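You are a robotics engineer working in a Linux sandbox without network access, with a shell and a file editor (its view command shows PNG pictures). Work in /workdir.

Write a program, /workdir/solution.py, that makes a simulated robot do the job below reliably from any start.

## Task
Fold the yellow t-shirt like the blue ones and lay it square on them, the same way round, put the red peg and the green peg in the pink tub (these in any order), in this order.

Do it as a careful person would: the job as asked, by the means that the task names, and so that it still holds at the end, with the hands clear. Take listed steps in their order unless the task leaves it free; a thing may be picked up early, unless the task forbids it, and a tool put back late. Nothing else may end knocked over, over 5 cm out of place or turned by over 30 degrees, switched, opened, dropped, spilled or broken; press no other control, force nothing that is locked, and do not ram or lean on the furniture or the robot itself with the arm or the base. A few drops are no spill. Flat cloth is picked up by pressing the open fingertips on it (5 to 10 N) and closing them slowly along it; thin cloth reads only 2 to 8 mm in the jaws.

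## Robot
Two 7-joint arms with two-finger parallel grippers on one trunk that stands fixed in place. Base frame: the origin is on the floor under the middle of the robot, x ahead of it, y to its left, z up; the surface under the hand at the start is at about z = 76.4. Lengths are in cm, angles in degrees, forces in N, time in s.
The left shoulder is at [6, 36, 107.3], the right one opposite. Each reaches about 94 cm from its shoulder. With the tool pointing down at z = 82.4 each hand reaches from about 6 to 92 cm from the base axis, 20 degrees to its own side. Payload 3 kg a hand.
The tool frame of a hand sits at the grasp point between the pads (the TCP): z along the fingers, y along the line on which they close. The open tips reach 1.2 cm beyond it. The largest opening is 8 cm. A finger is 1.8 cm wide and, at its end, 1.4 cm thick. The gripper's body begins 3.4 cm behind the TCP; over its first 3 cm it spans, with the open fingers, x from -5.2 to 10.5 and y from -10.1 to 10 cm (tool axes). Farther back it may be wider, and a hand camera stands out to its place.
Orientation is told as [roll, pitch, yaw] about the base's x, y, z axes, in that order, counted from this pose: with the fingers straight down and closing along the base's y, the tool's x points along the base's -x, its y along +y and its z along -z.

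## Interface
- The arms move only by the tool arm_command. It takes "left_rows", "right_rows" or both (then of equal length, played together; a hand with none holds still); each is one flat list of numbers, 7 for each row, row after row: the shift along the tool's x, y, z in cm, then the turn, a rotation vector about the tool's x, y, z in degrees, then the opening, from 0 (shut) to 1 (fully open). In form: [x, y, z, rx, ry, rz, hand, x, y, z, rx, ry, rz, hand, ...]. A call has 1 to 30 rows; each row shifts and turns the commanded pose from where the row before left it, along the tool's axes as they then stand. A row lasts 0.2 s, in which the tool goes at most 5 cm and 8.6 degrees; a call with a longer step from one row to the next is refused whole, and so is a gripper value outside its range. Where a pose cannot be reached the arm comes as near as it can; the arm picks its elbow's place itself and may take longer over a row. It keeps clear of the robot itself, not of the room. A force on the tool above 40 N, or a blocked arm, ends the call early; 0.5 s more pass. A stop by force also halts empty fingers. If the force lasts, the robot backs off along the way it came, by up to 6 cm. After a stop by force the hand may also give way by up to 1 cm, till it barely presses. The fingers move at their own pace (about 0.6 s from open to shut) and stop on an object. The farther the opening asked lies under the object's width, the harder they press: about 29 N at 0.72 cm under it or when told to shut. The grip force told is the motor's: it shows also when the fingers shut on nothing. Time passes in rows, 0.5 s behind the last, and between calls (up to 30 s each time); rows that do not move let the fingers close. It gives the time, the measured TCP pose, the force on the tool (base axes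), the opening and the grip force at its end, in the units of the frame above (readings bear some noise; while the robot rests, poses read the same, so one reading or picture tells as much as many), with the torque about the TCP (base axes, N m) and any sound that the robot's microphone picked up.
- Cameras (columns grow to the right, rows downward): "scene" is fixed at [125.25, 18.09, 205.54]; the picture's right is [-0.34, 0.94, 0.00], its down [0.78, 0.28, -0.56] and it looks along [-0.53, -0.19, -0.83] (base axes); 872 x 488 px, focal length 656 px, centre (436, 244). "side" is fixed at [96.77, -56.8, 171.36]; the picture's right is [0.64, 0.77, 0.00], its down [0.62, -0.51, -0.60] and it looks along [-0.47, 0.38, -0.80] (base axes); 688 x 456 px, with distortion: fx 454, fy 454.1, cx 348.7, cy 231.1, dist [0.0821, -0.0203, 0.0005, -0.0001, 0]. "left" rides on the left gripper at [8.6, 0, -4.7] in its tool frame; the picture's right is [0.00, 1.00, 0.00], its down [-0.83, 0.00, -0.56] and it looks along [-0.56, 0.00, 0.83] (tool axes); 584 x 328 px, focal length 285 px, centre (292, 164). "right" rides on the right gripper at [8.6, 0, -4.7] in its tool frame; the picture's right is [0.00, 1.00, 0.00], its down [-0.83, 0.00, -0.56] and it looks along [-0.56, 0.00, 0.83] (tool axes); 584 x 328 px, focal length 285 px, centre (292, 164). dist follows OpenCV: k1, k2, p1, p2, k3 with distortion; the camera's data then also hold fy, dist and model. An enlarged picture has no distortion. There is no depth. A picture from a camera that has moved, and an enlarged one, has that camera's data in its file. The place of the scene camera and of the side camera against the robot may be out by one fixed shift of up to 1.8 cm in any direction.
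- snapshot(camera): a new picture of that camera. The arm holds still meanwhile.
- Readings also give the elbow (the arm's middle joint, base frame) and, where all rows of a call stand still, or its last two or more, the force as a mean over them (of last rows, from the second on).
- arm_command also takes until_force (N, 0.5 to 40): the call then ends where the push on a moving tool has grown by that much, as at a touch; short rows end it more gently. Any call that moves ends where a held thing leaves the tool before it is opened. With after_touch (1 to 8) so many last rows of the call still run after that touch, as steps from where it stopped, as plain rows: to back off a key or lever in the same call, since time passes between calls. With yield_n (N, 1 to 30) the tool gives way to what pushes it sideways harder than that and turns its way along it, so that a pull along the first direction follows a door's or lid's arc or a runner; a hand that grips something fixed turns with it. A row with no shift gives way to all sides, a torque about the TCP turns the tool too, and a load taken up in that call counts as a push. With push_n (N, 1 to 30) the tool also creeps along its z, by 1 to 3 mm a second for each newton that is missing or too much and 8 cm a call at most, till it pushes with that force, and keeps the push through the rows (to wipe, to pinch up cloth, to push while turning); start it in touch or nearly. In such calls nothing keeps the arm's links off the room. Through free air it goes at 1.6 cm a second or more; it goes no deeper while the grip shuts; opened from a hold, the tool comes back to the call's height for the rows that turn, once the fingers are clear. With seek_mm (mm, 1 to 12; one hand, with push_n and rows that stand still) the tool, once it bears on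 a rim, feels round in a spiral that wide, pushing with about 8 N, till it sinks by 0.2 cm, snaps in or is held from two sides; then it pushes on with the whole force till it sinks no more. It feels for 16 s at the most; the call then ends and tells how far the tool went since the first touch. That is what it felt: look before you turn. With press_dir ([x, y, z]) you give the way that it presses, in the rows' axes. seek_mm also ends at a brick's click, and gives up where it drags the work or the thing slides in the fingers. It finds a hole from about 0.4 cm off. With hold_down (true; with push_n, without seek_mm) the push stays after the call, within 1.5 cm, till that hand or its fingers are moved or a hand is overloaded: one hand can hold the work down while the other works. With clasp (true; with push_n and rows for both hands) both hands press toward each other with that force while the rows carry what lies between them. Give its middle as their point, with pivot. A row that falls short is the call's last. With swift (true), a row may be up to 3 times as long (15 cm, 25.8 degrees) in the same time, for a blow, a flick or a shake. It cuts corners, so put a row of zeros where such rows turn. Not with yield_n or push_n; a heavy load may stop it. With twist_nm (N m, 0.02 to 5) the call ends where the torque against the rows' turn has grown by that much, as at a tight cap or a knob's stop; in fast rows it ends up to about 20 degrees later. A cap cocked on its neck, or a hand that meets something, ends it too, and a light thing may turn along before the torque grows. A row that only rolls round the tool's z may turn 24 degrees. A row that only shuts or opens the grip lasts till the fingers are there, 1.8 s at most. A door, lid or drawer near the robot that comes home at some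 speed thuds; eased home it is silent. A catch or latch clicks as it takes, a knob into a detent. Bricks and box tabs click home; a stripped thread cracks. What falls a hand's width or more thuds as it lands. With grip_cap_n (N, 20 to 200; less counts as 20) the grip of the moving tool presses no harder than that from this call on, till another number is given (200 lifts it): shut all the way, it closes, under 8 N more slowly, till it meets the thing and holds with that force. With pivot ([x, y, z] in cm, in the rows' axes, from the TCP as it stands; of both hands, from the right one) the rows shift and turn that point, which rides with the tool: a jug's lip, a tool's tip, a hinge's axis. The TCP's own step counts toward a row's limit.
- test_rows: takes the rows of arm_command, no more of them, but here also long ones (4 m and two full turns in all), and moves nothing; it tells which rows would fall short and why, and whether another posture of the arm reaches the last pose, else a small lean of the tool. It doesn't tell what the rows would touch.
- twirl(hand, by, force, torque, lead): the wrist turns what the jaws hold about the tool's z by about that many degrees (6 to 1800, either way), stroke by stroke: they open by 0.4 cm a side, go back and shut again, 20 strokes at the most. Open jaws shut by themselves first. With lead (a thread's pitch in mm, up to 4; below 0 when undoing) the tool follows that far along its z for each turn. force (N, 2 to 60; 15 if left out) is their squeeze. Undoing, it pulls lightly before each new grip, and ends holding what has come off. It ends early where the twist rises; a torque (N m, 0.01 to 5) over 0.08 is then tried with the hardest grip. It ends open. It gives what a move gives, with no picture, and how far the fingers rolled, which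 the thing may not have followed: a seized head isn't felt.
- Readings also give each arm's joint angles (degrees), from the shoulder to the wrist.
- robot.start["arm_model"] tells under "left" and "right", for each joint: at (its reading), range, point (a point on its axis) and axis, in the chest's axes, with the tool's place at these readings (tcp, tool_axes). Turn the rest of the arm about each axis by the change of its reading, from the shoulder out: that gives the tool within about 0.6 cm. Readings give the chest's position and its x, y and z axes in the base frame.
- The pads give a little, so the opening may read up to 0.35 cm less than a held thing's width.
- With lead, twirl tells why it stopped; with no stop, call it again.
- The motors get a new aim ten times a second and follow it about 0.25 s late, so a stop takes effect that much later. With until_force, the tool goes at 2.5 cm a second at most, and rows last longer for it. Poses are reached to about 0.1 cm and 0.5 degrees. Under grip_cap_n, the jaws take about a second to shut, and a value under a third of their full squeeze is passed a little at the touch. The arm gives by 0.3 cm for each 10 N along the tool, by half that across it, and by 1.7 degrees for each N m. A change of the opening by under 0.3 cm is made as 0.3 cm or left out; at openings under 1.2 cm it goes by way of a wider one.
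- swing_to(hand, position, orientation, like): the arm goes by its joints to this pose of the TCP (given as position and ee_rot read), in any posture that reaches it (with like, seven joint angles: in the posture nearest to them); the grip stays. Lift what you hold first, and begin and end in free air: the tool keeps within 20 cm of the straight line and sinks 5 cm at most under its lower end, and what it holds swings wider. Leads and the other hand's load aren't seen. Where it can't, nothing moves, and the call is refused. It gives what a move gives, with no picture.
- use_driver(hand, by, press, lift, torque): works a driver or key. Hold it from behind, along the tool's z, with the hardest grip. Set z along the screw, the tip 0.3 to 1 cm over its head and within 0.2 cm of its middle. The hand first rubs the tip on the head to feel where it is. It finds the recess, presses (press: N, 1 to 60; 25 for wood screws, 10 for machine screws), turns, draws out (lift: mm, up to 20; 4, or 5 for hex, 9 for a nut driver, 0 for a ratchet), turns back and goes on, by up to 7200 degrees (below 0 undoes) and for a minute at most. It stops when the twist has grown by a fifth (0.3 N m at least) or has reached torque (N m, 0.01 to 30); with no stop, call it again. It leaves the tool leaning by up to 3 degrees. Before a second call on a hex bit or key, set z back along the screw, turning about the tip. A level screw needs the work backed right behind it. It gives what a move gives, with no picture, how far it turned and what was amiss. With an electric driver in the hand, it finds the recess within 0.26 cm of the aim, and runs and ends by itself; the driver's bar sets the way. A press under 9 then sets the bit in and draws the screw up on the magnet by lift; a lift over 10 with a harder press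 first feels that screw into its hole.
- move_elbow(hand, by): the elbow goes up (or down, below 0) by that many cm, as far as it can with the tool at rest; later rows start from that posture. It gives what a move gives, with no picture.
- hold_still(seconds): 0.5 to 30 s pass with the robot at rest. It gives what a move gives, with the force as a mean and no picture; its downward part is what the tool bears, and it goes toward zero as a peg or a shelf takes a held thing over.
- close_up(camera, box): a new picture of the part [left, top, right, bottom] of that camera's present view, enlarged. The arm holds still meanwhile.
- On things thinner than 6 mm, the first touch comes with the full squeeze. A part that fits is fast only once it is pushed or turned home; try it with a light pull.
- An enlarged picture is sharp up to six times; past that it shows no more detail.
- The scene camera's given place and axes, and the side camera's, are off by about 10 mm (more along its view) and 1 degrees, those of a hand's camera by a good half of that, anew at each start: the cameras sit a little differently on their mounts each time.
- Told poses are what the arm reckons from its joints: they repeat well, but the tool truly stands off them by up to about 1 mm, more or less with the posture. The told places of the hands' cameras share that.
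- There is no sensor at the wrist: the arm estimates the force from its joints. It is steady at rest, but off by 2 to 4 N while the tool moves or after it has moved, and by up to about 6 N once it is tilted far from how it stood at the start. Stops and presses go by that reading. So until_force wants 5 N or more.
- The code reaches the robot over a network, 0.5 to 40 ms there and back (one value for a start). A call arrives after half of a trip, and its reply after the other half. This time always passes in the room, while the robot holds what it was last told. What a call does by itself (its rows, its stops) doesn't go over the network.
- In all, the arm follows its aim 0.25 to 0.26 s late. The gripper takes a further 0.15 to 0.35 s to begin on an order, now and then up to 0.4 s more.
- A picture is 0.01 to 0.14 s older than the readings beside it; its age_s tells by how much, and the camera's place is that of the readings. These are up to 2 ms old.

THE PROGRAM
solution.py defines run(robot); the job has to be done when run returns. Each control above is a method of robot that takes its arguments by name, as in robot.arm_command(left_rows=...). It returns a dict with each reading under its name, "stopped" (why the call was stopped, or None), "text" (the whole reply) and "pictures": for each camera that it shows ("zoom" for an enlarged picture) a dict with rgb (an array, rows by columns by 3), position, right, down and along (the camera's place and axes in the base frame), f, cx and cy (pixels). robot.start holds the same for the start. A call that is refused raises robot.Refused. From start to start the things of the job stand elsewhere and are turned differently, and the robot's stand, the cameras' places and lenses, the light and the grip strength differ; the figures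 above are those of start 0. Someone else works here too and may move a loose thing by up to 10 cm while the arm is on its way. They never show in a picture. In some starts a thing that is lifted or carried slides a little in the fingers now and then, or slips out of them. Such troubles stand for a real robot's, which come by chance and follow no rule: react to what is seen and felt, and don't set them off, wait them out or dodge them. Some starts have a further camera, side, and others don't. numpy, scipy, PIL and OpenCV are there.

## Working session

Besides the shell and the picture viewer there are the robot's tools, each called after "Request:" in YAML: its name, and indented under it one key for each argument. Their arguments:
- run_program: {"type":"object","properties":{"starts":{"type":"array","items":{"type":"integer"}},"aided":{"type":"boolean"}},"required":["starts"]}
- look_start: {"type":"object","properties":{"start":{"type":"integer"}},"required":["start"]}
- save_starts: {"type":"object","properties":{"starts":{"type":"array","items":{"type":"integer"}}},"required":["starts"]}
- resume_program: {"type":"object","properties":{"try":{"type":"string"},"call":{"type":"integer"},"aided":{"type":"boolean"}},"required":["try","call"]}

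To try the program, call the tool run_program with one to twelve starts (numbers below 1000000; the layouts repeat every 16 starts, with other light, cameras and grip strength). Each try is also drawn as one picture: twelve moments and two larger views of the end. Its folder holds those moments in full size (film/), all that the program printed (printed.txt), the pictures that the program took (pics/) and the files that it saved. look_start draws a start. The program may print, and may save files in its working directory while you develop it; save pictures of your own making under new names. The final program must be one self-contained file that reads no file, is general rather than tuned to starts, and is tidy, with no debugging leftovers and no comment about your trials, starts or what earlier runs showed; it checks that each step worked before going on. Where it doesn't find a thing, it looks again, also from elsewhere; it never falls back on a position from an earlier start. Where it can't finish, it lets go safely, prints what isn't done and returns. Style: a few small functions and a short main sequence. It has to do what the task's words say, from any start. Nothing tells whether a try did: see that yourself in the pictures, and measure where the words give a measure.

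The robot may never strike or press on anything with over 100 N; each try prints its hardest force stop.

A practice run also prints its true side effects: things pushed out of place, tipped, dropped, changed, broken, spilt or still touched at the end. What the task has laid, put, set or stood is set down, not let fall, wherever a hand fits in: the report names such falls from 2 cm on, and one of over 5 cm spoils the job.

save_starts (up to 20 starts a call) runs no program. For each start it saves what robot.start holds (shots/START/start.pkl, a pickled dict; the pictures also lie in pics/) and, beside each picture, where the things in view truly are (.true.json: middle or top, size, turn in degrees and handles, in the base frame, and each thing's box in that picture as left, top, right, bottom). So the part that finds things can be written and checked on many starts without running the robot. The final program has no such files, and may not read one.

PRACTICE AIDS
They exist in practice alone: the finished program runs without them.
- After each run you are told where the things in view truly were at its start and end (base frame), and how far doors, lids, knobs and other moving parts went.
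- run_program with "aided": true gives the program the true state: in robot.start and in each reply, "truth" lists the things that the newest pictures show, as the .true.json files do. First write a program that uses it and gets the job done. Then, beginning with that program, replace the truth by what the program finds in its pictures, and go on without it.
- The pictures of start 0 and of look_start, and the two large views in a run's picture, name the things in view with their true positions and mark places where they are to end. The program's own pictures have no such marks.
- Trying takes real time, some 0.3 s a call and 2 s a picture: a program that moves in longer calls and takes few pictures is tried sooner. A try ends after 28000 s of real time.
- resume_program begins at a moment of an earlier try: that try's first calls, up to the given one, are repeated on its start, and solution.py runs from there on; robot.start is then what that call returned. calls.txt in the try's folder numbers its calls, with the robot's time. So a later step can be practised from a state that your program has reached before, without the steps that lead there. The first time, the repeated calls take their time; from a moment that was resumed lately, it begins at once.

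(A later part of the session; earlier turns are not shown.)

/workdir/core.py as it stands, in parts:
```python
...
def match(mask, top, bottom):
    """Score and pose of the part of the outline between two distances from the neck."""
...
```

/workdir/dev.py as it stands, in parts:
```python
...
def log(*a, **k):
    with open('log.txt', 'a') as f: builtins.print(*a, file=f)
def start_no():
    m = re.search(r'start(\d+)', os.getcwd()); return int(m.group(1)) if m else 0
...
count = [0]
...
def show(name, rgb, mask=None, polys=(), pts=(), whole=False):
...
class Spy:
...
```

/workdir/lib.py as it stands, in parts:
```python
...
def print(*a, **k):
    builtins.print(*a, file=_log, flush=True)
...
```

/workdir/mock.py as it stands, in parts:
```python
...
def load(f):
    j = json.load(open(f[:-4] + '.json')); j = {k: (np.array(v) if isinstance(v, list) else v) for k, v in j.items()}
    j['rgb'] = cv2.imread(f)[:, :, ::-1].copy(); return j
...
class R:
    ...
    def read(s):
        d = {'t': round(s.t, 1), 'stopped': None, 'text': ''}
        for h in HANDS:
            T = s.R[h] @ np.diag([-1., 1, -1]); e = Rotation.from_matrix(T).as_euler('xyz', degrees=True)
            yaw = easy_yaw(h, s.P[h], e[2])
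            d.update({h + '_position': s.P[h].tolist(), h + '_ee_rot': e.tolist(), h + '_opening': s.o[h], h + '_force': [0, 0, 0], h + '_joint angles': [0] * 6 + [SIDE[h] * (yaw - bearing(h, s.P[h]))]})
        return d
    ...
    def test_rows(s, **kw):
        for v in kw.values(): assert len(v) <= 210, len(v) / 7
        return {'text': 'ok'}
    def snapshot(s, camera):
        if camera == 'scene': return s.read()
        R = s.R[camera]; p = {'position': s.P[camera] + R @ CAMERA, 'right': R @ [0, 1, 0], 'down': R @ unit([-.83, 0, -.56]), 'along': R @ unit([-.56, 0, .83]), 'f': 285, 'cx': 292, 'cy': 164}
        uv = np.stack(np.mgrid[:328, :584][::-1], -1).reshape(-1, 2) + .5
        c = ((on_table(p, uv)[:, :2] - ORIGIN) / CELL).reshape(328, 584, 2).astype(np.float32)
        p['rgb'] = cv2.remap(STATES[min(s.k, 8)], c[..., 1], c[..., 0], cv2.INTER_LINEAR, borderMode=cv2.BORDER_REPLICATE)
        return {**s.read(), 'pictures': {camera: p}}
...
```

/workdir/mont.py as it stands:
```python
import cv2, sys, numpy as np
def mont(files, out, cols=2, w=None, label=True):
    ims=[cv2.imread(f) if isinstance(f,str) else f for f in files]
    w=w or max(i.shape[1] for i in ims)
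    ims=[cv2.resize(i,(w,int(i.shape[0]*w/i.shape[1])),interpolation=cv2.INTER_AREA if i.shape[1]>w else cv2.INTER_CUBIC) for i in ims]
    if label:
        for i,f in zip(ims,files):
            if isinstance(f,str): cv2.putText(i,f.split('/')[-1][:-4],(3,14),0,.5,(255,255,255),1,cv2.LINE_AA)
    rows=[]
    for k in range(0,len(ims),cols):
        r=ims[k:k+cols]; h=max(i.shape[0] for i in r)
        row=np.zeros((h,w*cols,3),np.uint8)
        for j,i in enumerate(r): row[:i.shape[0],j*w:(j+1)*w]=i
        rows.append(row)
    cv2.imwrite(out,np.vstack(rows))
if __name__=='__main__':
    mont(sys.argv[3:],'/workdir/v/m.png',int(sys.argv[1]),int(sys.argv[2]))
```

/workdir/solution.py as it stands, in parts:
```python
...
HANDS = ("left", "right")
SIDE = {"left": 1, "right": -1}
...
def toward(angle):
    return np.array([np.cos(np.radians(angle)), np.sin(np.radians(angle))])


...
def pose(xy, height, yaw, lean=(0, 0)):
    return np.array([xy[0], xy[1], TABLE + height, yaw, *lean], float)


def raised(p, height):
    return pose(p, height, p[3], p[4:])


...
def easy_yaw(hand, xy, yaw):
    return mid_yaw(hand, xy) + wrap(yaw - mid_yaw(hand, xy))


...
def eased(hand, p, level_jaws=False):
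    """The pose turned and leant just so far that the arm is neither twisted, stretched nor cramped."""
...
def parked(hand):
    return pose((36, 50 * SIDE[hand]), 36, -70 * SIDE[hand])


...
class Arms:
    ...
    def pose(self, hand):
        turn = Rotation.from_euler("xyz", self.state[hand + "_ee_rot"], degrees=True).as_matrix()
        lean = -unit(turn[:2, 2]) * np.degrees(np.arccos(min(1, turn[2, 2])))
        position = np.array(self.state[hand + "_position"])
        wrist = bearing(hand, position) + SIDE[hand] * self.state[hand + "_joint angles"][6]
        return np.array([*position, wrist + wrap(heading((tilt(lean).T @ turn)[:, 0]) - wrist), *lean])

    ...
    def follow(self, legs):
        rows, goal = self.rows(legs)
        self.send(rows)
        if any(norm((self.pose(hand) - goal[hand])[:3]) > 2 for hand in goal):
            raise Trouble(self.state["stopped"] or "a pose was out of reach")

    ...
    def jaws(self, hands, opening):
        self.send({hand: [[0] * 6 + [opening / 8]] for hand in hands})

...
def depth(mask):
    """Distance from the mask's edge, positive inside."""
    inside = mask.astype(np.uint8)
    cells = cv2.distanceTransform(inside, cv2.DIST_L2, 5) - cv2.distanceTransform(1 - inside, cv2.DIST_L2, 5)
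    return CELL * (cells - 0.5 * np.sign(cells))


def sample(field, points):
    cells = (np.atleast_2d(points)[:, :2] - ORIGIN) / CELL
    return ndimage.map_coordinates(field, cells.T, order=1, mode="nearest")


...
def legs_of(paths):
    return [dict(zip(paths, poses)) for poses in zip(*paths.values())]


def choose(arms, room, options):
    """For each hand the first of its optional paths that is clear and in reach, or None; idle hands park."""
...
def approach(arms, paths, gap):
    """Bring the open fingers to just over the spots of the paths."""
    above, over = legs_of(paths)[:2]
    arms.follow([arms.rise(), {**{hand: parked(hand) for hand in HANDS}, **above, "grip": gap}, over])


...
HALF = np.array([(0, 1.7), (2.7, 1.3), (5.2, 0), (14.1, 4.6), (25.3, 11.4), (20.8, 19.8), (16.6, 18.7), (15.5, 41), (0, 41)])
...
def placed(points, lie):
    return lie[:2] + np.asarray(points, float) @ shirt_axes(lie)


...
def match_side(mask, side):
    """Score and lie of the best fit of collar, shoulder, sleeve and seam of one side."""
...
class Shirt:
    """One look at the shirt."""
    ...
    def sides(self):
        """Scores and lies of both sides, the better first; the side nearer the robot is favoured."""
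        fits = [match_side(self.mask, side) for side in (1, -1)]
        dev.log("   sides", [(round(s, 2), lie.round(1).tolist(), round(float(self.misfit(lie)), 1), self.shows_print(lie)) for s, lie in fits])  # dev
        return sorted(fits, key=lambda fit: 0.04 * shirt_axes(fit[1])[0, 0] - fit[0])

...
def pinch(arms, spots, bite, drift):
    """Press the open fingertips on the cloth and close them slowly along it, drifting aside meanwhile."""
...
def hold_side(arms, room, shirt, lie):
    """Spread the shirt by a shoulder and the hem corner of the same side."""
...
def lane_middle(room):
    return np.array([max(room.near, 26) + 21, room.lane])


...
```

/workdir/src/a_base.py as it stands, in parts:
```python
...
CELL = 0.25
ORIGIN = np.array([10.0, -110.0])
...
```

View /workdir/v/m.png

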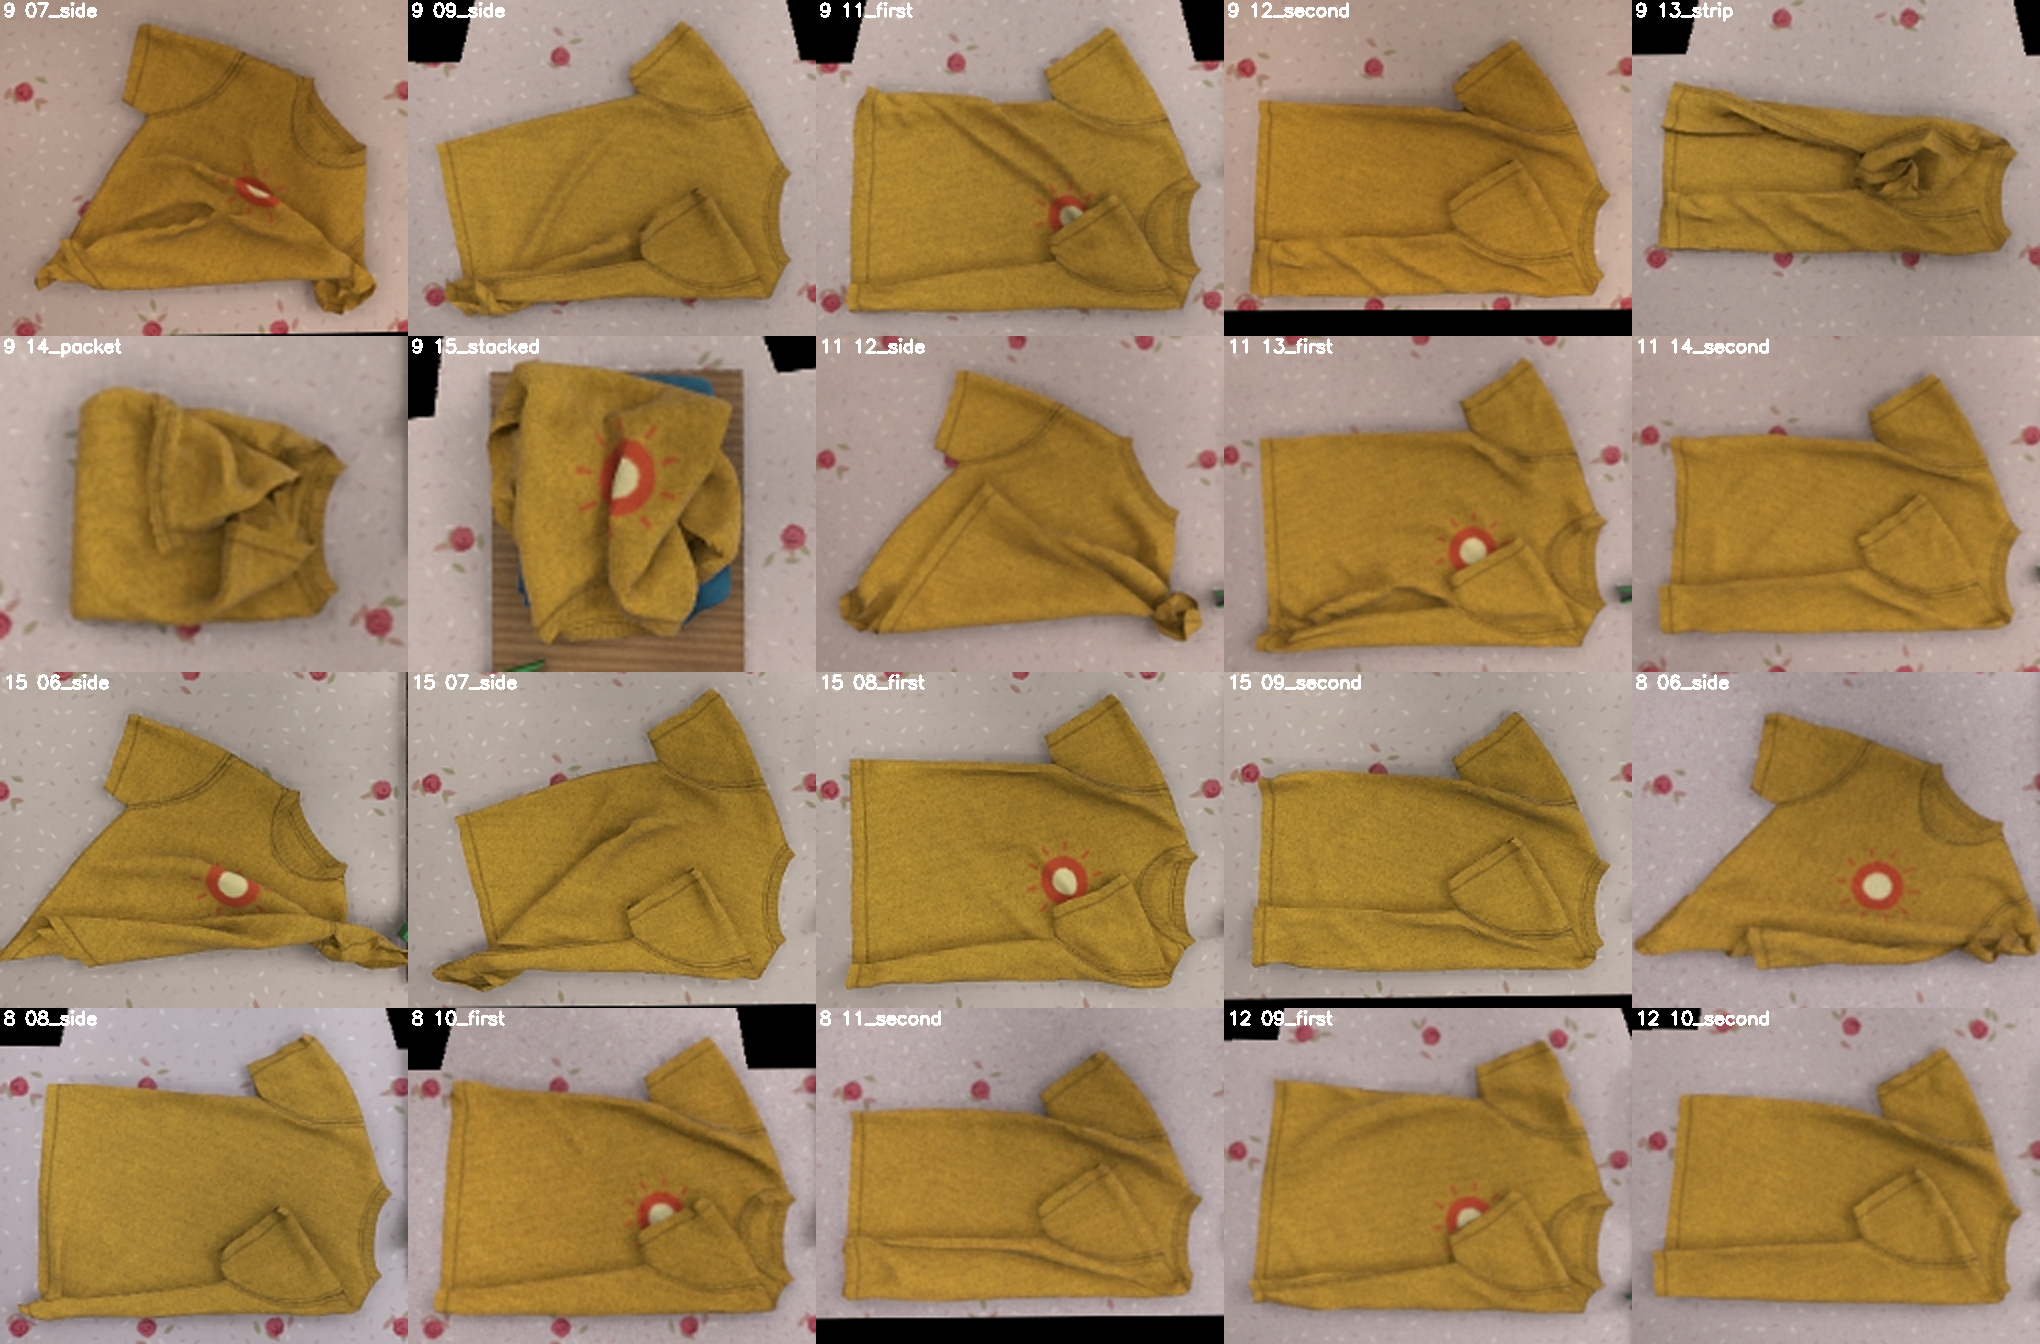

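```bash
cd /workdir && for k in 9 15 12 8; do echo "== $k $(ls runs/014_start$k/pics | grep 000 | grep png | tr '\n' ' ')"; grep -E "calib" runs/014_start$k/log.txt; grep -B2 -E "\[d(06|07|08|09|10|11)_(side|first)" runs/014_start$k/log.txt | grep -E "snapshot|\[d" | cut -c1-60 | tr '\n' ' '; echo; done; head -3 runs/014_start9/calls.txt; grep -n -E "^ *(6[0-9]|7[0-9]) " runs/014_start9/calls.txt | cut -c1-80 | head -30
```

```text
== 9 000_left.png 000_right.png 000_scene.png 000_side.png 
calib [0.06, 0.28, 0.12, -0.04, 0.19, -0.6] 277 0.42411492360722747
calib [0.24, -0.2, 0.19, -0.08, 0.34, -0.15] 264 0.27384492241262137
#49 snapshot {'camera': 'right'} [[65.4, -21.0, 77.7], [53.3    [d07_side] #60 snapshot {'camera': 'left'} [[71.0, -20.6, 77.5], [54.6,    [d09_side] #72 snapshot {'camera': 'left'} [[47.4, -18.9, 76.6], [71.6,    [d11_first] 
== 15 000_left.png 000_right.png 000_scene.png 000_side.png 
calib [-0.18, -0.06, 1.01, -0.33, 0.48, 0.01] 269 0.3617528674026005
calib [-0.42, -0.59, 0.35, -0.54, 0.41, -0.38] 271 0.28224906989456144
#47 snapshot {'camera': 'right'} [[78.2, -28.6, 77.3], [66.8    [d06_side] #56 snapshot {'camera': 'right'} [[80.8, -27.2, 78.4], [62.3    [d07_side] #66 snapshot {'camera': 'right'} [[55.2, -25.3, 76.6], [80.2    [d08_first] #79 snapshot {'camera': 'right'} [[75.6, -27.3, 77.2], [59.5    [d10_side] #88 snapshot {'camera': 'right'} [[57.0, -24.2, 76.6], [79.0    [d11_first] 
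== 12 000_left.png 000_right.png 000_scene.png 000_side.png 
calib [-0.34, -0.33, -0.87, 0.29, -0.25, -0.75] 278 0.4579307433849351
calib [0.8, 0.26, 0.49, 0.83, 0.05, 0.69] 241 0.4622909186425872
#49 snapshot {'camera': 'right'} [[81.0, -33.7, 76.9], [63.7    [d07_side] #58 snapshot {'camera': 'right'} [[80.0, -31.3, 78.3], [57.3    [d08_side] #67 snapshot {'camera': 'right'} [[54.2, -28.0, 76.6], [79.7    [d09_first] #80 snapshot {'camera': 'right'} [[76.7, -32.5, 77.1], [58.0    [d11_side] 
== 8 000_left.png 000_right.png 000_scene.png 000_side.png 
calib [0.39, -0.04, -0.02, -0.35, -0.67, 0.72] 267 0.29623196470190294
calib [-0.38, 0.12, -1.09, -0.22, 0.04, -0.3] 220 0.4006619353928045
#50 snapshot {'camera': 'right'} [[72.4, -26.4, 77.5], [75.6    [d06_side] #63 snapshot {'camera': 'left'} [[79.7, -22.5, 78.1], [53.7,    [d08_side] #74 snapshot {'camera': 'right'} [[53.7, -20.5, 76.6], [79.0    [d10_first] 
1 5.6 s arm_command
2 5.6 s snapshot
3 7.4 s arm_command
60:60 159.6 s snapshot
61:61 160.4 s test_rows
62:62 164.3 s arm_command
63:63 170.6 s arm_command
64:64 176.1 s arm_command
65:65 183.4 s arm_command
66:66 186.5 s arm_command
67:67 186.5 s snapshot
68:68 187.8 s arm_command
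69:69 191.6 s arm_command
70:70 191.6 s snapshot
71:71 196.2 s arm_command
72:72 196.2 s snapshot
73:73 196.9 s test_rows
74:74 200.6 s arm_command
75:75 207.3 s arm_command
76:76 214.6 s arm_command
77:77 216.9 s arm_command
78:78 216.9 s snapshot
79:79 218.0 s arm_command
```

```bash
cd /workdir && mkdir -p cache && cat >> dev.py <<'E'
def restore(S, robot, run):
    """Arms and Room for a resumed try."""
    import pickle, ast
    arms = S['Arms'](robot); k = start_no(); text = open(f'/workdir/runs/{run}_start{k}/log.txt').read()
    for hand, m in zip(('left', 'right'), re.findall(r'calib (\[.*?\])', text)): arms.mount[hand] = np.array(ast.literal_eval(m))
    f = f'/workdir/cache/room{k}.pkl'
    if not os.path.exists(f):
        S['calibrate'] = lambda *a: None
        pickle.dump(S['survey'](arms).__dict__, open(f, 'wb'))
    room = S['Room'](); room.__dict__.update(pickle.load(open(f, 'rb'))); room.held = []
    return arms, room
def zoom(arms, name, xyz, cams=('scene', 'side'), half=34):
    for cam in cams:
        if cam not in CAMS: CAMS[cam] = arms.robot.snapshot(camera=cam)['pictures'][cam]
        p = CAMS[cam]; r = np.array(xyz) - p['position']; z = r @ p['along']; u, v = p['cx'] + p['f'] * (r @ p['right']) / z, p['cy'] + p['f'] * (r @ p['down']) / z
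        w = half * p['f'] / z; H, W = p['rgb'].shape[:2]
        u, v = np.clip(u, w, W - w), np.clip(v, .8 * w, H - .8 * w)
        im = arms.robot.close_up(camera=cam, box=[int(u - w), int(v - .8 * w), int(u + w), int(v + .8 * w)])['pictures']['zoom']['rgb']
        count[0] += 1; cv2.imwrite(f'z{count[0]:02d}_{name}_{cam}.png', im[:, :, ::-1])
CAMS = {}
E
cat > build.py <<'E'
import sys, glob, re
src = ''.join(open(f).read() for f in sorted(glob.glob('/workdir/src/[a-z]_*.py')))
if len(sys.argv) > 1 and sys.argv[1] == 'final':
    src = ''.join(l for l in src.splitlines(True) if not l.rstrip().endswith('# dev'))
    assert 'dev.' not in src
elif len(sys.argv) > 1:
    src += '\n\n' + open(sys.argv[1]).read()
open('/workdir/solution.py', 'w').write(src); compile(src, 'solution.py', 'exec'); print(len(src.splitlines()), 'lines')
E
cat > x1.py <<'E'
def move_cloth(arms, room, choices, steps, bite=3.4, drift=(0, 0)):
    paths = next(filter(None, (choose(arms, room, options) for options in choices)), None)
    if not paths: return None
    approach(arms, paths, bite)
    spots, *onward = legs_of(paths)[2:]
    pinch(arms, spots, bite, drift)
    legs = [{**leg, "step": step} for leg, step in zip(onward, steps)]
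    mix = lambda a, b, t: {**a, **{h: a[h] + t * (b[h] - a[h]) for h in HANDS}, "step": b["step"]}
    for part in (legs[:2], legs[2:3], legs[3:4], [mix(legs[3], legs[4], .2)], [mix(legs[3], legs[4], .45)], legs[4:]):
        arms.follow(part)
        dev.zoom(arms, 'hang', (arms.pose('left')[:3] + arms.pose('right')[:3]) / 2 * (1, 1, 0) + (0, 0, 90))
    arms.jaws(paths, 3.2)
    return paths

def spacing(arms):
    for name, mid, line in (('lane', (60, 0), 180), ('pile', (55, 38), 90), ('pile near', (30, 40), 90)):
        for flip in (0, 180):
            for apart in (0, 10, 20, 30):
                ok = []
                for span in (10, 12, 14, 16, 18, 21, 24):
                    leg = {h: eased(h, pose(np.array(mid) + SIDE[h] * span / 2 * toward(line), 8, easy_yaw(h, np.array(mid), line + flip + 180 * (h == 'left')), -SIDE[h] * apart * toward(line))) for h in HANDS}
                    rows = {h + "_rows": np.ravel(r).tolist() for h, r in arms.rows([{h: parked(h) for h in HANDS}, {h: raised(p, 20) for h, p in leg.items()}, leg], coarse=True)[0].items()}
                    text = arms.robot.r.test_rows(**rows)['text']
                    if 'short' not in text: ok.append(span); break
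                    last = text
                dev.log(name, flip, apart, ok, last[:200].replace('\n', ' ') if not ok or ok[0] > 10 else '')

def run(robot):
    robot = dev.Spy(robot)
    arms, room = dev.restore(globals(), robot, '014')
    if dev.start_no() == 9:
        return spacing(arms)
    shirt = Shirt(arms, lane_middle(room))
    hold_side(arms, room, shirt, shirt.sides()[0][1])
    shirt = Shirt(arms, lane_middle(room)); dev.show('after', shirt.rgb, shirt.mask)
E
python3 build.py x1.py
```

```text
972 lines
```

Request:
resume_program:
  try: "014_start15"
  call: 56

```text
start 15: the program ran to its end; ended at 184 s after 34 calls; force stops 0; side effects: none; picture: runs/015_start15/film.png
truly, at the start (base frame, cm): yellow t-shirt middle [52.8, -48.2, 78.6], its own corners (two of the hem, then the upper outer ends) [[48.0, -51.1, 76.7], [53.1, -47.6, 76.6], [56.7, -54.0, 76.5], [47.1, -37.3, 76.5]], the middle of its top edge [56.9, -44.2, 76.6], 22% lying open; red peg middle [75.5, 31.5, 78.0], turned 0.0 degrees; pink tub top [75.5, 41.0, 77.6], turned -90.0 degrees; green peg middle [74.0, 23.8, 78.0], turned 133.0 degrees; right tool box catch middle [78.8, -37.7, 89.6], turned to 0.0 degrees (shut 0.0, open 100.0); folded blue t-shirt middle [54.6, 35.5, 80.3], turned -89.0 degrees; folded blue t-shirt middle [54.5, 34.7, 78.2], turned -91.0 degrees; washing board middle [62.0, 35.0, 76.8], turned -90.0 degrees; peg tub middle [75.5, 41.0, 79.2], turned -90.0 degrees; tool box lid middle [90.0, -48.7, 93.0], turned to -0.0 degrees (shut 0.0, open 105.0)
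truly, at the end (base frame, cm): yellow t-shirt middle [68.6, -2.4, 76.9], its own corners (two of the hem, then the upper outer ends) [[54.1, -24.5, 76.6], [79.8, -25.0, 77.2], [68.5, 9.3, 77.3], [47.7, 9.3, 76.8]], the middle of its top edge [72.8, 16.6, 76.6], 80% lying open; red peg middle [75.5, 31.5, 78.0], turned 0.0 degrees; pink tub top [75.5, 41.0, 77.6], turned -90.0 degrees; green peg middle [74.0, 23.8, 78.0], turned 133.0 degrees; folded blue t-shirt middle [54.6, 35.5, 80.3], turned -89.0 degrees; folded blue t-shirt middle [54.5, 34.7, 78.2], turned -91.0 degrees
truly, parts that move: right tool box catch turns from 0 (shut) to 100 (open) degrees: 0 at the start, 0 to 0 on the way, 0 at the end; tool box lid turns from 0 (shut) to 105 (open) degrees: -0 at the start, -0 to -0 on the way, -0 at the end; left tool box catch turns from 0 (shut) to 100 (open) degrees: 0 at the start, 0 to 0 on the way, 0 at the end; spray bottle trigger turns from 0 (shut) to 20 (open) degrees: -0 at the start, -0 to -0 on the way, -0 at the end
```

Request:
resume_program:
  try: "014_start9"
  call: 72

```text
start 9: the program ran to its end; ended at 207 s after 81 calls; force stops 0; side effects: none; picture: runs/016_start9/film.png
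truly, at the start (base frame, cm): yellow t-shirt middle [37.5, -42.7, 78.6], its own corners (two of the hem, then the upper outer ends) [[32.0, -43.2, 76.7], [38.1, -42.3, 76.6], [38.4, -49.7, 76.5], [37.3, -30.4, 76.6]], the middle of its top edge [43.0, -41.0, 76.6], 22% lying open; red peg middle [62.2, 35.0, 78.0], turned 179.0 degrees; pink tub top [60.5, 46.0, 77.6], turned -90.0 degrees; green peg middle [55.8, 30.2, 78.0], turned 102.0 degrees; right tool box catch middle [63.8, -32.7, 89.6], turned to 0.0 degrees (shut 0.0, open 100.0); peg tub middle [60.5, 46.0, 79.2], turned -90.0 degrees; washing board middle [47.0, 40.0, 76.8], turned -90.0 degrees; folded blue t-shirt middle [39.6, 40.5, 80.3], turned -89.0 degrees; folded blue t-shirt middle [39.5, 39.7, 78.2], turned -91.0 degrees; tool box lid middle [75.0, -43.7, 93.0], turned to -0.0 degrees (shut 0.0, open 105.0); left tool box catch middle [86.2, -32.7, 89.6], turned to 0.0 degrees (shut 0.0, open 100.0); tool box middle [75.0, -44.0, 82.5], turned 180.0 degrees; spray bottle trigger middle [96.7, -21.6, 98.9], turned to -0.0 degrees (shut 0.0, open 20.0)
truly, at the end (base frame, cm): yellow t-shirt middle [60.9, 2.6, 76.9], its own corners (two of the hem, then the upper outer ends) [[47.4, -18.9, 76.6], [71.6, -20.3, 77.1], [60.3, 13.4, 77.3], [39.6, 12.9, 77.0]], the middle of its top edge [64.0, 22.1, 76.6], 80% lying open; red peg middle [62.2, 35.0, 78.0], turned 179.0 degrees; pink tub top [60.5, 46.0, 77.6], turned -90.0 degrees; green peg middle [55.8, 30.2, 78.0], turned 102.0 degrees; folded blue t-shirt middle [39.6, 40.5, 80.3], turned -89.0 degrees; folded blue t-shirt middle [39.5, 39.7, 78.2], turned -91.0 degrees; washing board middle [47.0, 40.0, 76.8], turned -90.0 degrees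; peg tub middle [60.5, 46.0, 79.2], turned -90.0 degrees; right tool box catch middle [63.8, -32.7, 89.6], turned to 0.0 degrees (shut 0.0, open 100.0)
truly, parts that move: right tool box catch turns from 0 (shut) to 100 (open) degrees: 0 at the start, 0 to 0 on the way, 0 at the end; tool box lid turns from 0 (shut) to 105 (open) degrees: -0 at the start, -0 to -0 on the way, -0 at the end; left tool box catch turns from 0 (shut) to 100 (open) degrees: 0 at the start, 0 to 0 on the way, 0 at the end; spray bottle trigger turns from 0 (shut) to 20 (open) degrees: -0 at the start, -0 to -0 on the way, -0 at the end
```

```bash
cd /workdir; ls -d runs/01[5-9]*; for d in runs/01[5-9]*; do stat -c '%y %n' $d/solution.py $d/log.txt; done; cat runs/01[56]_start9/log.txt | grep -E "^(lane|pile)" | cut -c1-230
```

```text
runs/015_start15
runs/016_start9
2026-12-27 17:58:49.567683555 +0000 runs/015_start15/solution.py
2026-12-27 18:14:09.537570954 +0000 runs/015_start15/log.txt
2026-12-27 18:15:34.236319098 +0000 runs/016_start9/solution.py
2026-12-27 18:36:20.793511169 +0000 runs/016_start9/log.txt
lane 0 0 [] left hand would fall short: row 4 (row 4: the arm would meet the other arm; short by 3.7 cm and 5.0 degrees; another posture of the arm reaches the last pose)
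lane 0 10 [24] left hand would fall short: row 4, 5 (row 4: the arm would meet the other arm; short by 0.8 cm and 1.0 degrees; another posture of the arm reaches the last pose)
lane 0 20 [14] left hand would fall short: row 4 (row 4: the arm would meet the other arm; short by 0.6 cm and 1.0 degrees; another posture of the arm reaches the last pose)
lane 0 30 [10] 
lane 180 0 [] left hand would fall short: row 4 (row 4: the arm would meet the other arm; short by 2.6 cm and 5.0 degrees; another posture of the arm reaches the last pose)
lane 180 10 [21] left hand would fall short: row 4 (row 4: the arm would meet the other arm; short by 1.6 cm and 3.0 degrees; another posture of the arm reaches the last pose)
lane 180 20 [12] left hand would fall short: row 4 (row 4: the arm would meet the other arm; short by 0.7 cm and 1.0 degrees; another posture of the arm reaches the last pose)
lane 180 30 [10] 
pile 0 0 [14] right hand would fall short: row 3 (row 3: the arm would meet the other arm; short by 1.4 cm and 0.0 degrees; another posture of the arm reaches the last pose)
pile 0 10 [10] 
pile 0 20 [10] 
pile 0 30 [10] 
pile 180 0 [21] left hand would fall short: row 5 (row 5: the arm would meet the other arm; short by 5.9 cm and 0.0 degrees; another posture of the arm reaches the last pose) right hand would fall short: row 4, 5 (ro
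pile 180 10 [10] 
pile 180 20 [10] 
pile 180 30 [10] 
pile near 0 0 [24] right hand would fall short: row 3, 4 (row 3: the arm would meet the other arm; short by 8.5 cm and 2.0 degrees; another posture of the arm reaches the last pose)
pile near 0 10 [14] right hand would fall short: row 3, 4 (row 3: the arm would meet the other arm; short by 8.6 cm and 2.0 degrees; another posture of the arm reaches the last pose)
pile near 0 20 [10] 
pile near 0 30 [10] 
pile near 180 0 [12] left hand would fall short: row 5 (row 5: the arm would meet the other arm; short by 2.6 cm and 24.0 degrees; another posture of the arm reaches the last pose) right hand would fall short: row 5 (row 
pile near 180 10 [12] left hand would fall short: row 5 (row 5: the arm would meet the other arm; short by 0.4 cm and 4.0 degrees; another posture of the arm reaches the last pose) right hand would fall short: row 5 (row 5
pile near 180 20 [18] right hand would fall short: row 5 (row 5: the arm would meet the other arm; short by 1.9 cm and 4.0 degrees; another posture of the arm reaches the last pose)
pile near 180 30 [14] right hand would fall short: row 5 (row 5: the arm would meet the other arm; short by 1.9 cm and 4.0 degrees; another posture of the arm reaches the last pose)
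```

```bash
cd /workdir && ls runs/015_start15 | grep -E "^z|^p0" | tr '\n' ' '; python3 mont.py 4 480 runs/015_start15/z*.png
```

```text
p01_survey.png p02_survey.png p03_side.png z04_hang_scene.png z05_hang_side.png z06_hang_scene.png z07_hang_side.png z08_hang_scene.png z09_hang_side.png z10_hang_scene.png z11_hang_side.png z12_hang_scene.png z13_hang_side.png z14_hang_scene.png z15_hang_side.png 
```

View /workdir/v/m.png

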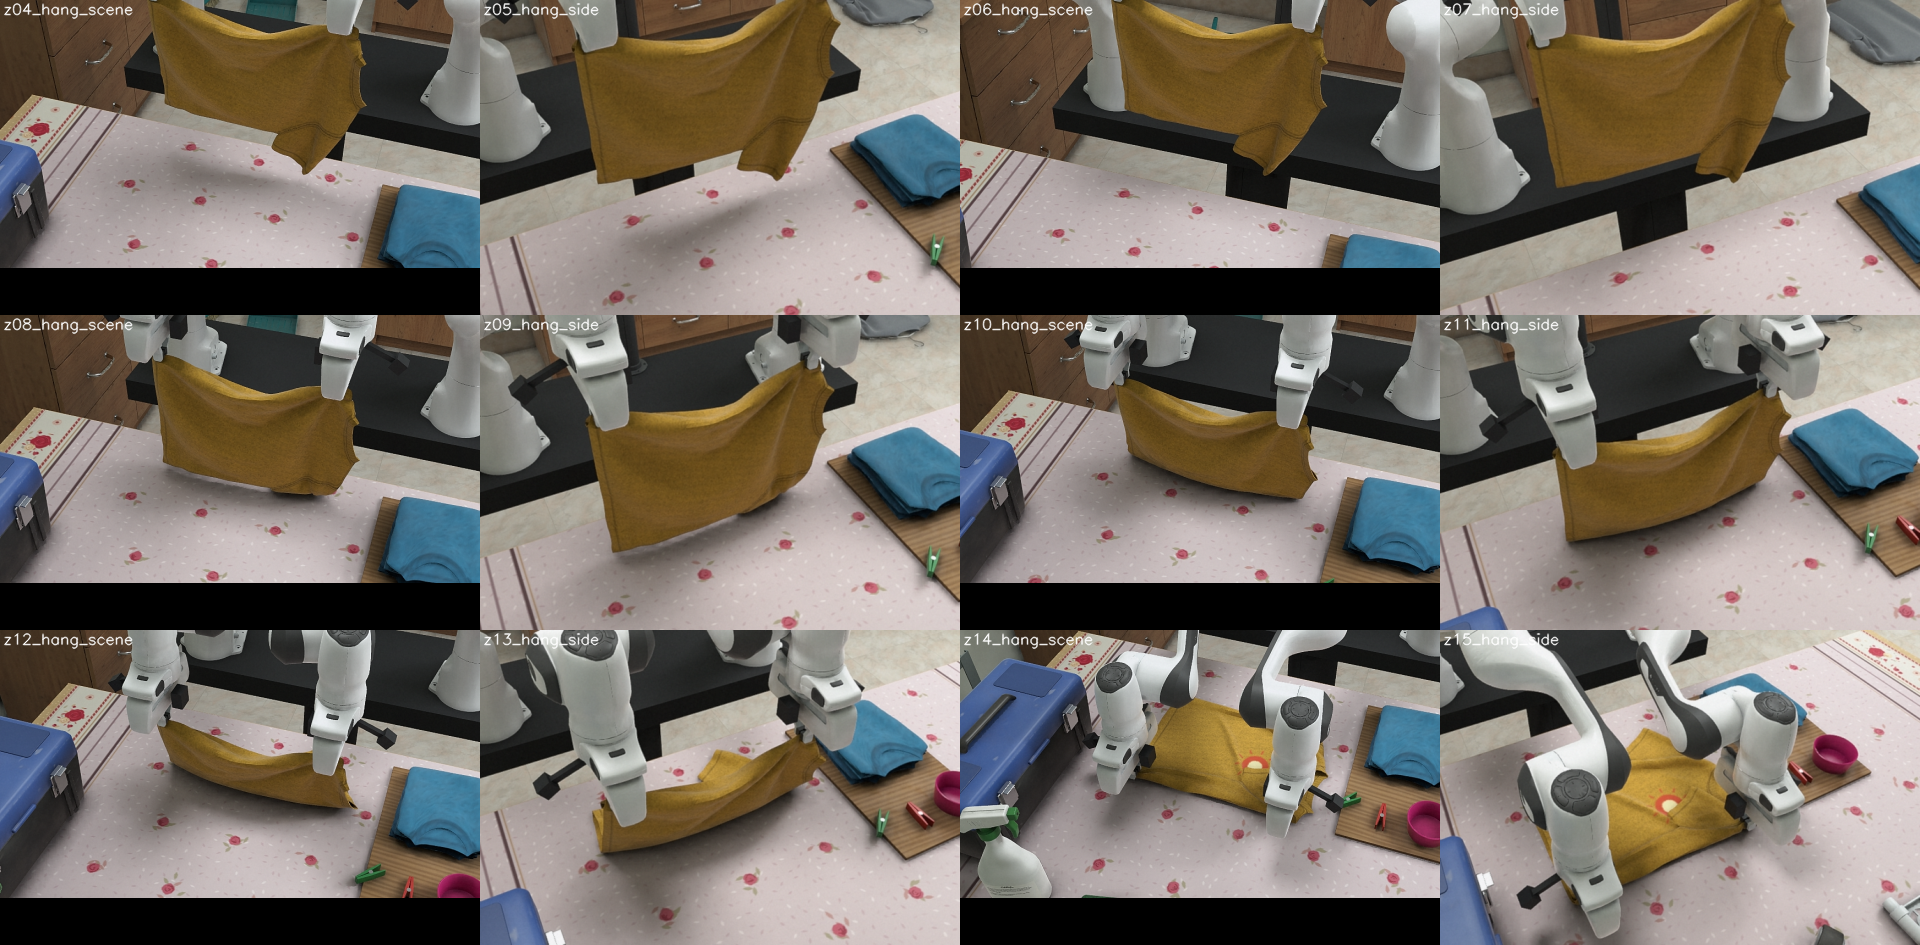

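```bash
cd /workdir && python3 build.py >/dev/null && cat > /tmp/fit.py <<'E'
import os,sys,glob; os.chdir('/tmp/mock'); sys.path.insert(0,'/workdir')
from solution import *
import solution as S
sets=[('014',9,9,'all'),('014',15,7,'all'),('014',11,13,'all'),('014',9,11,'all'),('014',12,9,'all'),('014',1,9,'all'),('014',0,7,'all'),('014',8,6,'top'),('014',15,6,'top'),('014',0,6,'top'),('013',7,14,'top'),('013',13,10,'top')]
F=[];L=[]
for r,k,n,kind in sets:
    m=np.load(glob.glob(f'/workdir/runs/{r}_start{k}/m{n:02d}_*.npz')[0])['mask']; F.append(depth(m)); L.append(max((match_side(m,s) for s in (1,-1)),key=lambda f:f[0])[1])
def pts(h,kind):
    o=np.vstack([h[2:0:-1]*(-1,1),h]); N=[3,3,3,3,9,12,8,4,20,8]; P=[]
    for i,(a,b) in enumerate(zip(o,o[1:])):
        if kind=='top' and i>=8: 
            if i==8: P.append(np.linspace(a,b,22)[1:12])
            continue
        seg=np.linspace(a,b,N[i]+2)[1:-1]
        P.append(seg[:5] if i==9 else seg)
    return np.vstack(P)
def half(x):
    h=HALF.copy(); h[0,1]=x[0]; h[1,1]=x[1]; h[2,0]=x[2]; h[3,1]=x[3]; h[4:8]=x[4:12].reshape(4,2); h[8,1]=h[7,1]; return h
x0=np.r_[HALF[0,1],HALF[1,1],HALF[2,0],HALF[3,1],HALF[4:8].ravel()]
def res(x):
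    h=half(x); return np.concatenate([sample(f,placed(pts(h,s[3]),np.r_[x[12+3*i:15+3*i],l[3]])) for i,(f,l,s) in enumerate(zip(F,L,sets))]+[0.3*(x[:12]-x0),[5*(x[10]-15.5)]])
r=least_squares(res,np.r_[x0,np.ravel([l[:3] for l in L])],loss='soft_l1',f_scale=.3,diff_step=1e-3)
print(half(r.x).round(1).tolist(), np.median(abs(r.fun)))
E
python3 /tmp/fit.py
```

```text
[[0.0, 1.0], [2.7, 0.8], [5.9, 0.0], [14.1, 3.0], [26.2, 9.5], [20.9, 17.9], [17.3, 16.7], [15.5, 42.2], [0.0, 42.2]] 0.16563615202903748
```

```bash
cd /workdir && python3 - <<'E'
import glob,re,ast,numpy as np,itertools
D=[]
for f in glob.glob('runs/01[34]_*/log.txt'):
    for l in open(f):
        m=re.match(r"#\d+ snapshot \{'camera': '(left|right)'\} (\[\[.*\]\]) (\[.*\]) ",l)
        if m:
            P=np.array(ast.literal_eval(m.group(2))+[ast.literal_eval(m.group(3))]); D.append([np.linalg.norm(P[i]-P[j]) for i,j in itertools.combinations(range(5),2)])
D=np.array(D)
for (i,j),d in zip(itertools.combinations(range(5),2),D.T): print(i,j,np.percentile(d,[80,90,95,99,100]).round(1))
import cv2
m=np.load(glob.glob('runs/014_start5/m10_*.npz')[0])['mask']; r=np.where(m.any(1))[0]
print([(int(i-r[0])/4,m[i].sum()/4) for i in r[4::12]])
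E
```

```text
0 1 [23.1 24.1 26.1 29.  32.3]
0 2 [44.6 48.4 48.7 50.9 51.8]
0 3 [34.1 34.8 35.7 35.7 36. ]
0 4 [43.2 44.3 45.1 45.4 45.7]
1 2 [33.7 35.5 35.7 35.9 37.5]
1 3 [33.2 34.1 41.8 46.6 49.4]
1 4 [42.  42.9 43.6 44.1 44.8]
2 3 [26.2 43.5 48.4 48.4 49.3]
2 4 [24.2 25.7 25.7 26.2 26.5]
3 4 [24.7 26.  26.  26.4 26.5]
[(1.0, np.float64(31.5)), (4.0, np.float64(31.25)), (7.0, np.float64(31.5)), (10.0, np.float64(32.0)), (13.0, np.float64(32.0)), (16.0, np.float64(32.0)), (19.0, np.float64(32.0)), (22.0, np.float64(32.25)), (25.0, np.float64(34.0)), (28.0, np.float64(45.25)), (31.0, np.float64(46.5))]
```

```bash
cd /workdir && sed -i 's/\[5\*(x\[10\]-15.5)\]/[20*(x[10]-16),20*(x[8]-16.1),5*(np.hypot(x[4],x[5]-x[0])-26.4)]/; s/0.3\*(x\[:12\]-x0)/0.02*(x[:12]-x0)/' /tmp/fit.py && cat >> /tmp/fit.py <<'E'
from mont import mont
h=half(r.x); O=np.vstack([h,h[-2:0:-1]*(-1,1)]); ims=[]
for i,(rr,k,n,kind) in enumerate(sets):
    if i not in (0,2,7,9,10,11): continue
    im=cv2.imread(glob.glob(f'/workdir/runs/{rr}_start{k}/p{n:02d}_*.png')[0]); lie=np.r_[r.x[12+3*i:15+3*i],L[i][3]]
    P=(placed(O,lie)-ORIGIN)/CELL; c=P.mean(0).astype(int); im=np.pad(im,((150,150),(150,150),(0,0)))[c[0]+40:c[0]+240,c[1]+30:c[1]+270]; im=cv2.resize(im,None,fx=2.5,fy=2.5,interpolation=cv2.INTER_CUBIC)
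    cv2.polylines(im,[((P-c+(110.5,120.5))*2.5)[:,::-1].astype(np.int32)],True,(255,0,0),1,cv2.LINE_AA); ims.append(im)
mont(ims,'/workdir/v/m.png',3,520)
E
python3 /tmp/fit.py
```

```text
[[0.0, 1.0], [2.7, 0.8], [4.5, 0.0], [14.1, 3.2], [25.1, 8.9], [20.2, 17.1], [16.1, 16.4], [16.0, 41.9], [0.0, 41.9]] 0.17057490348815918
```

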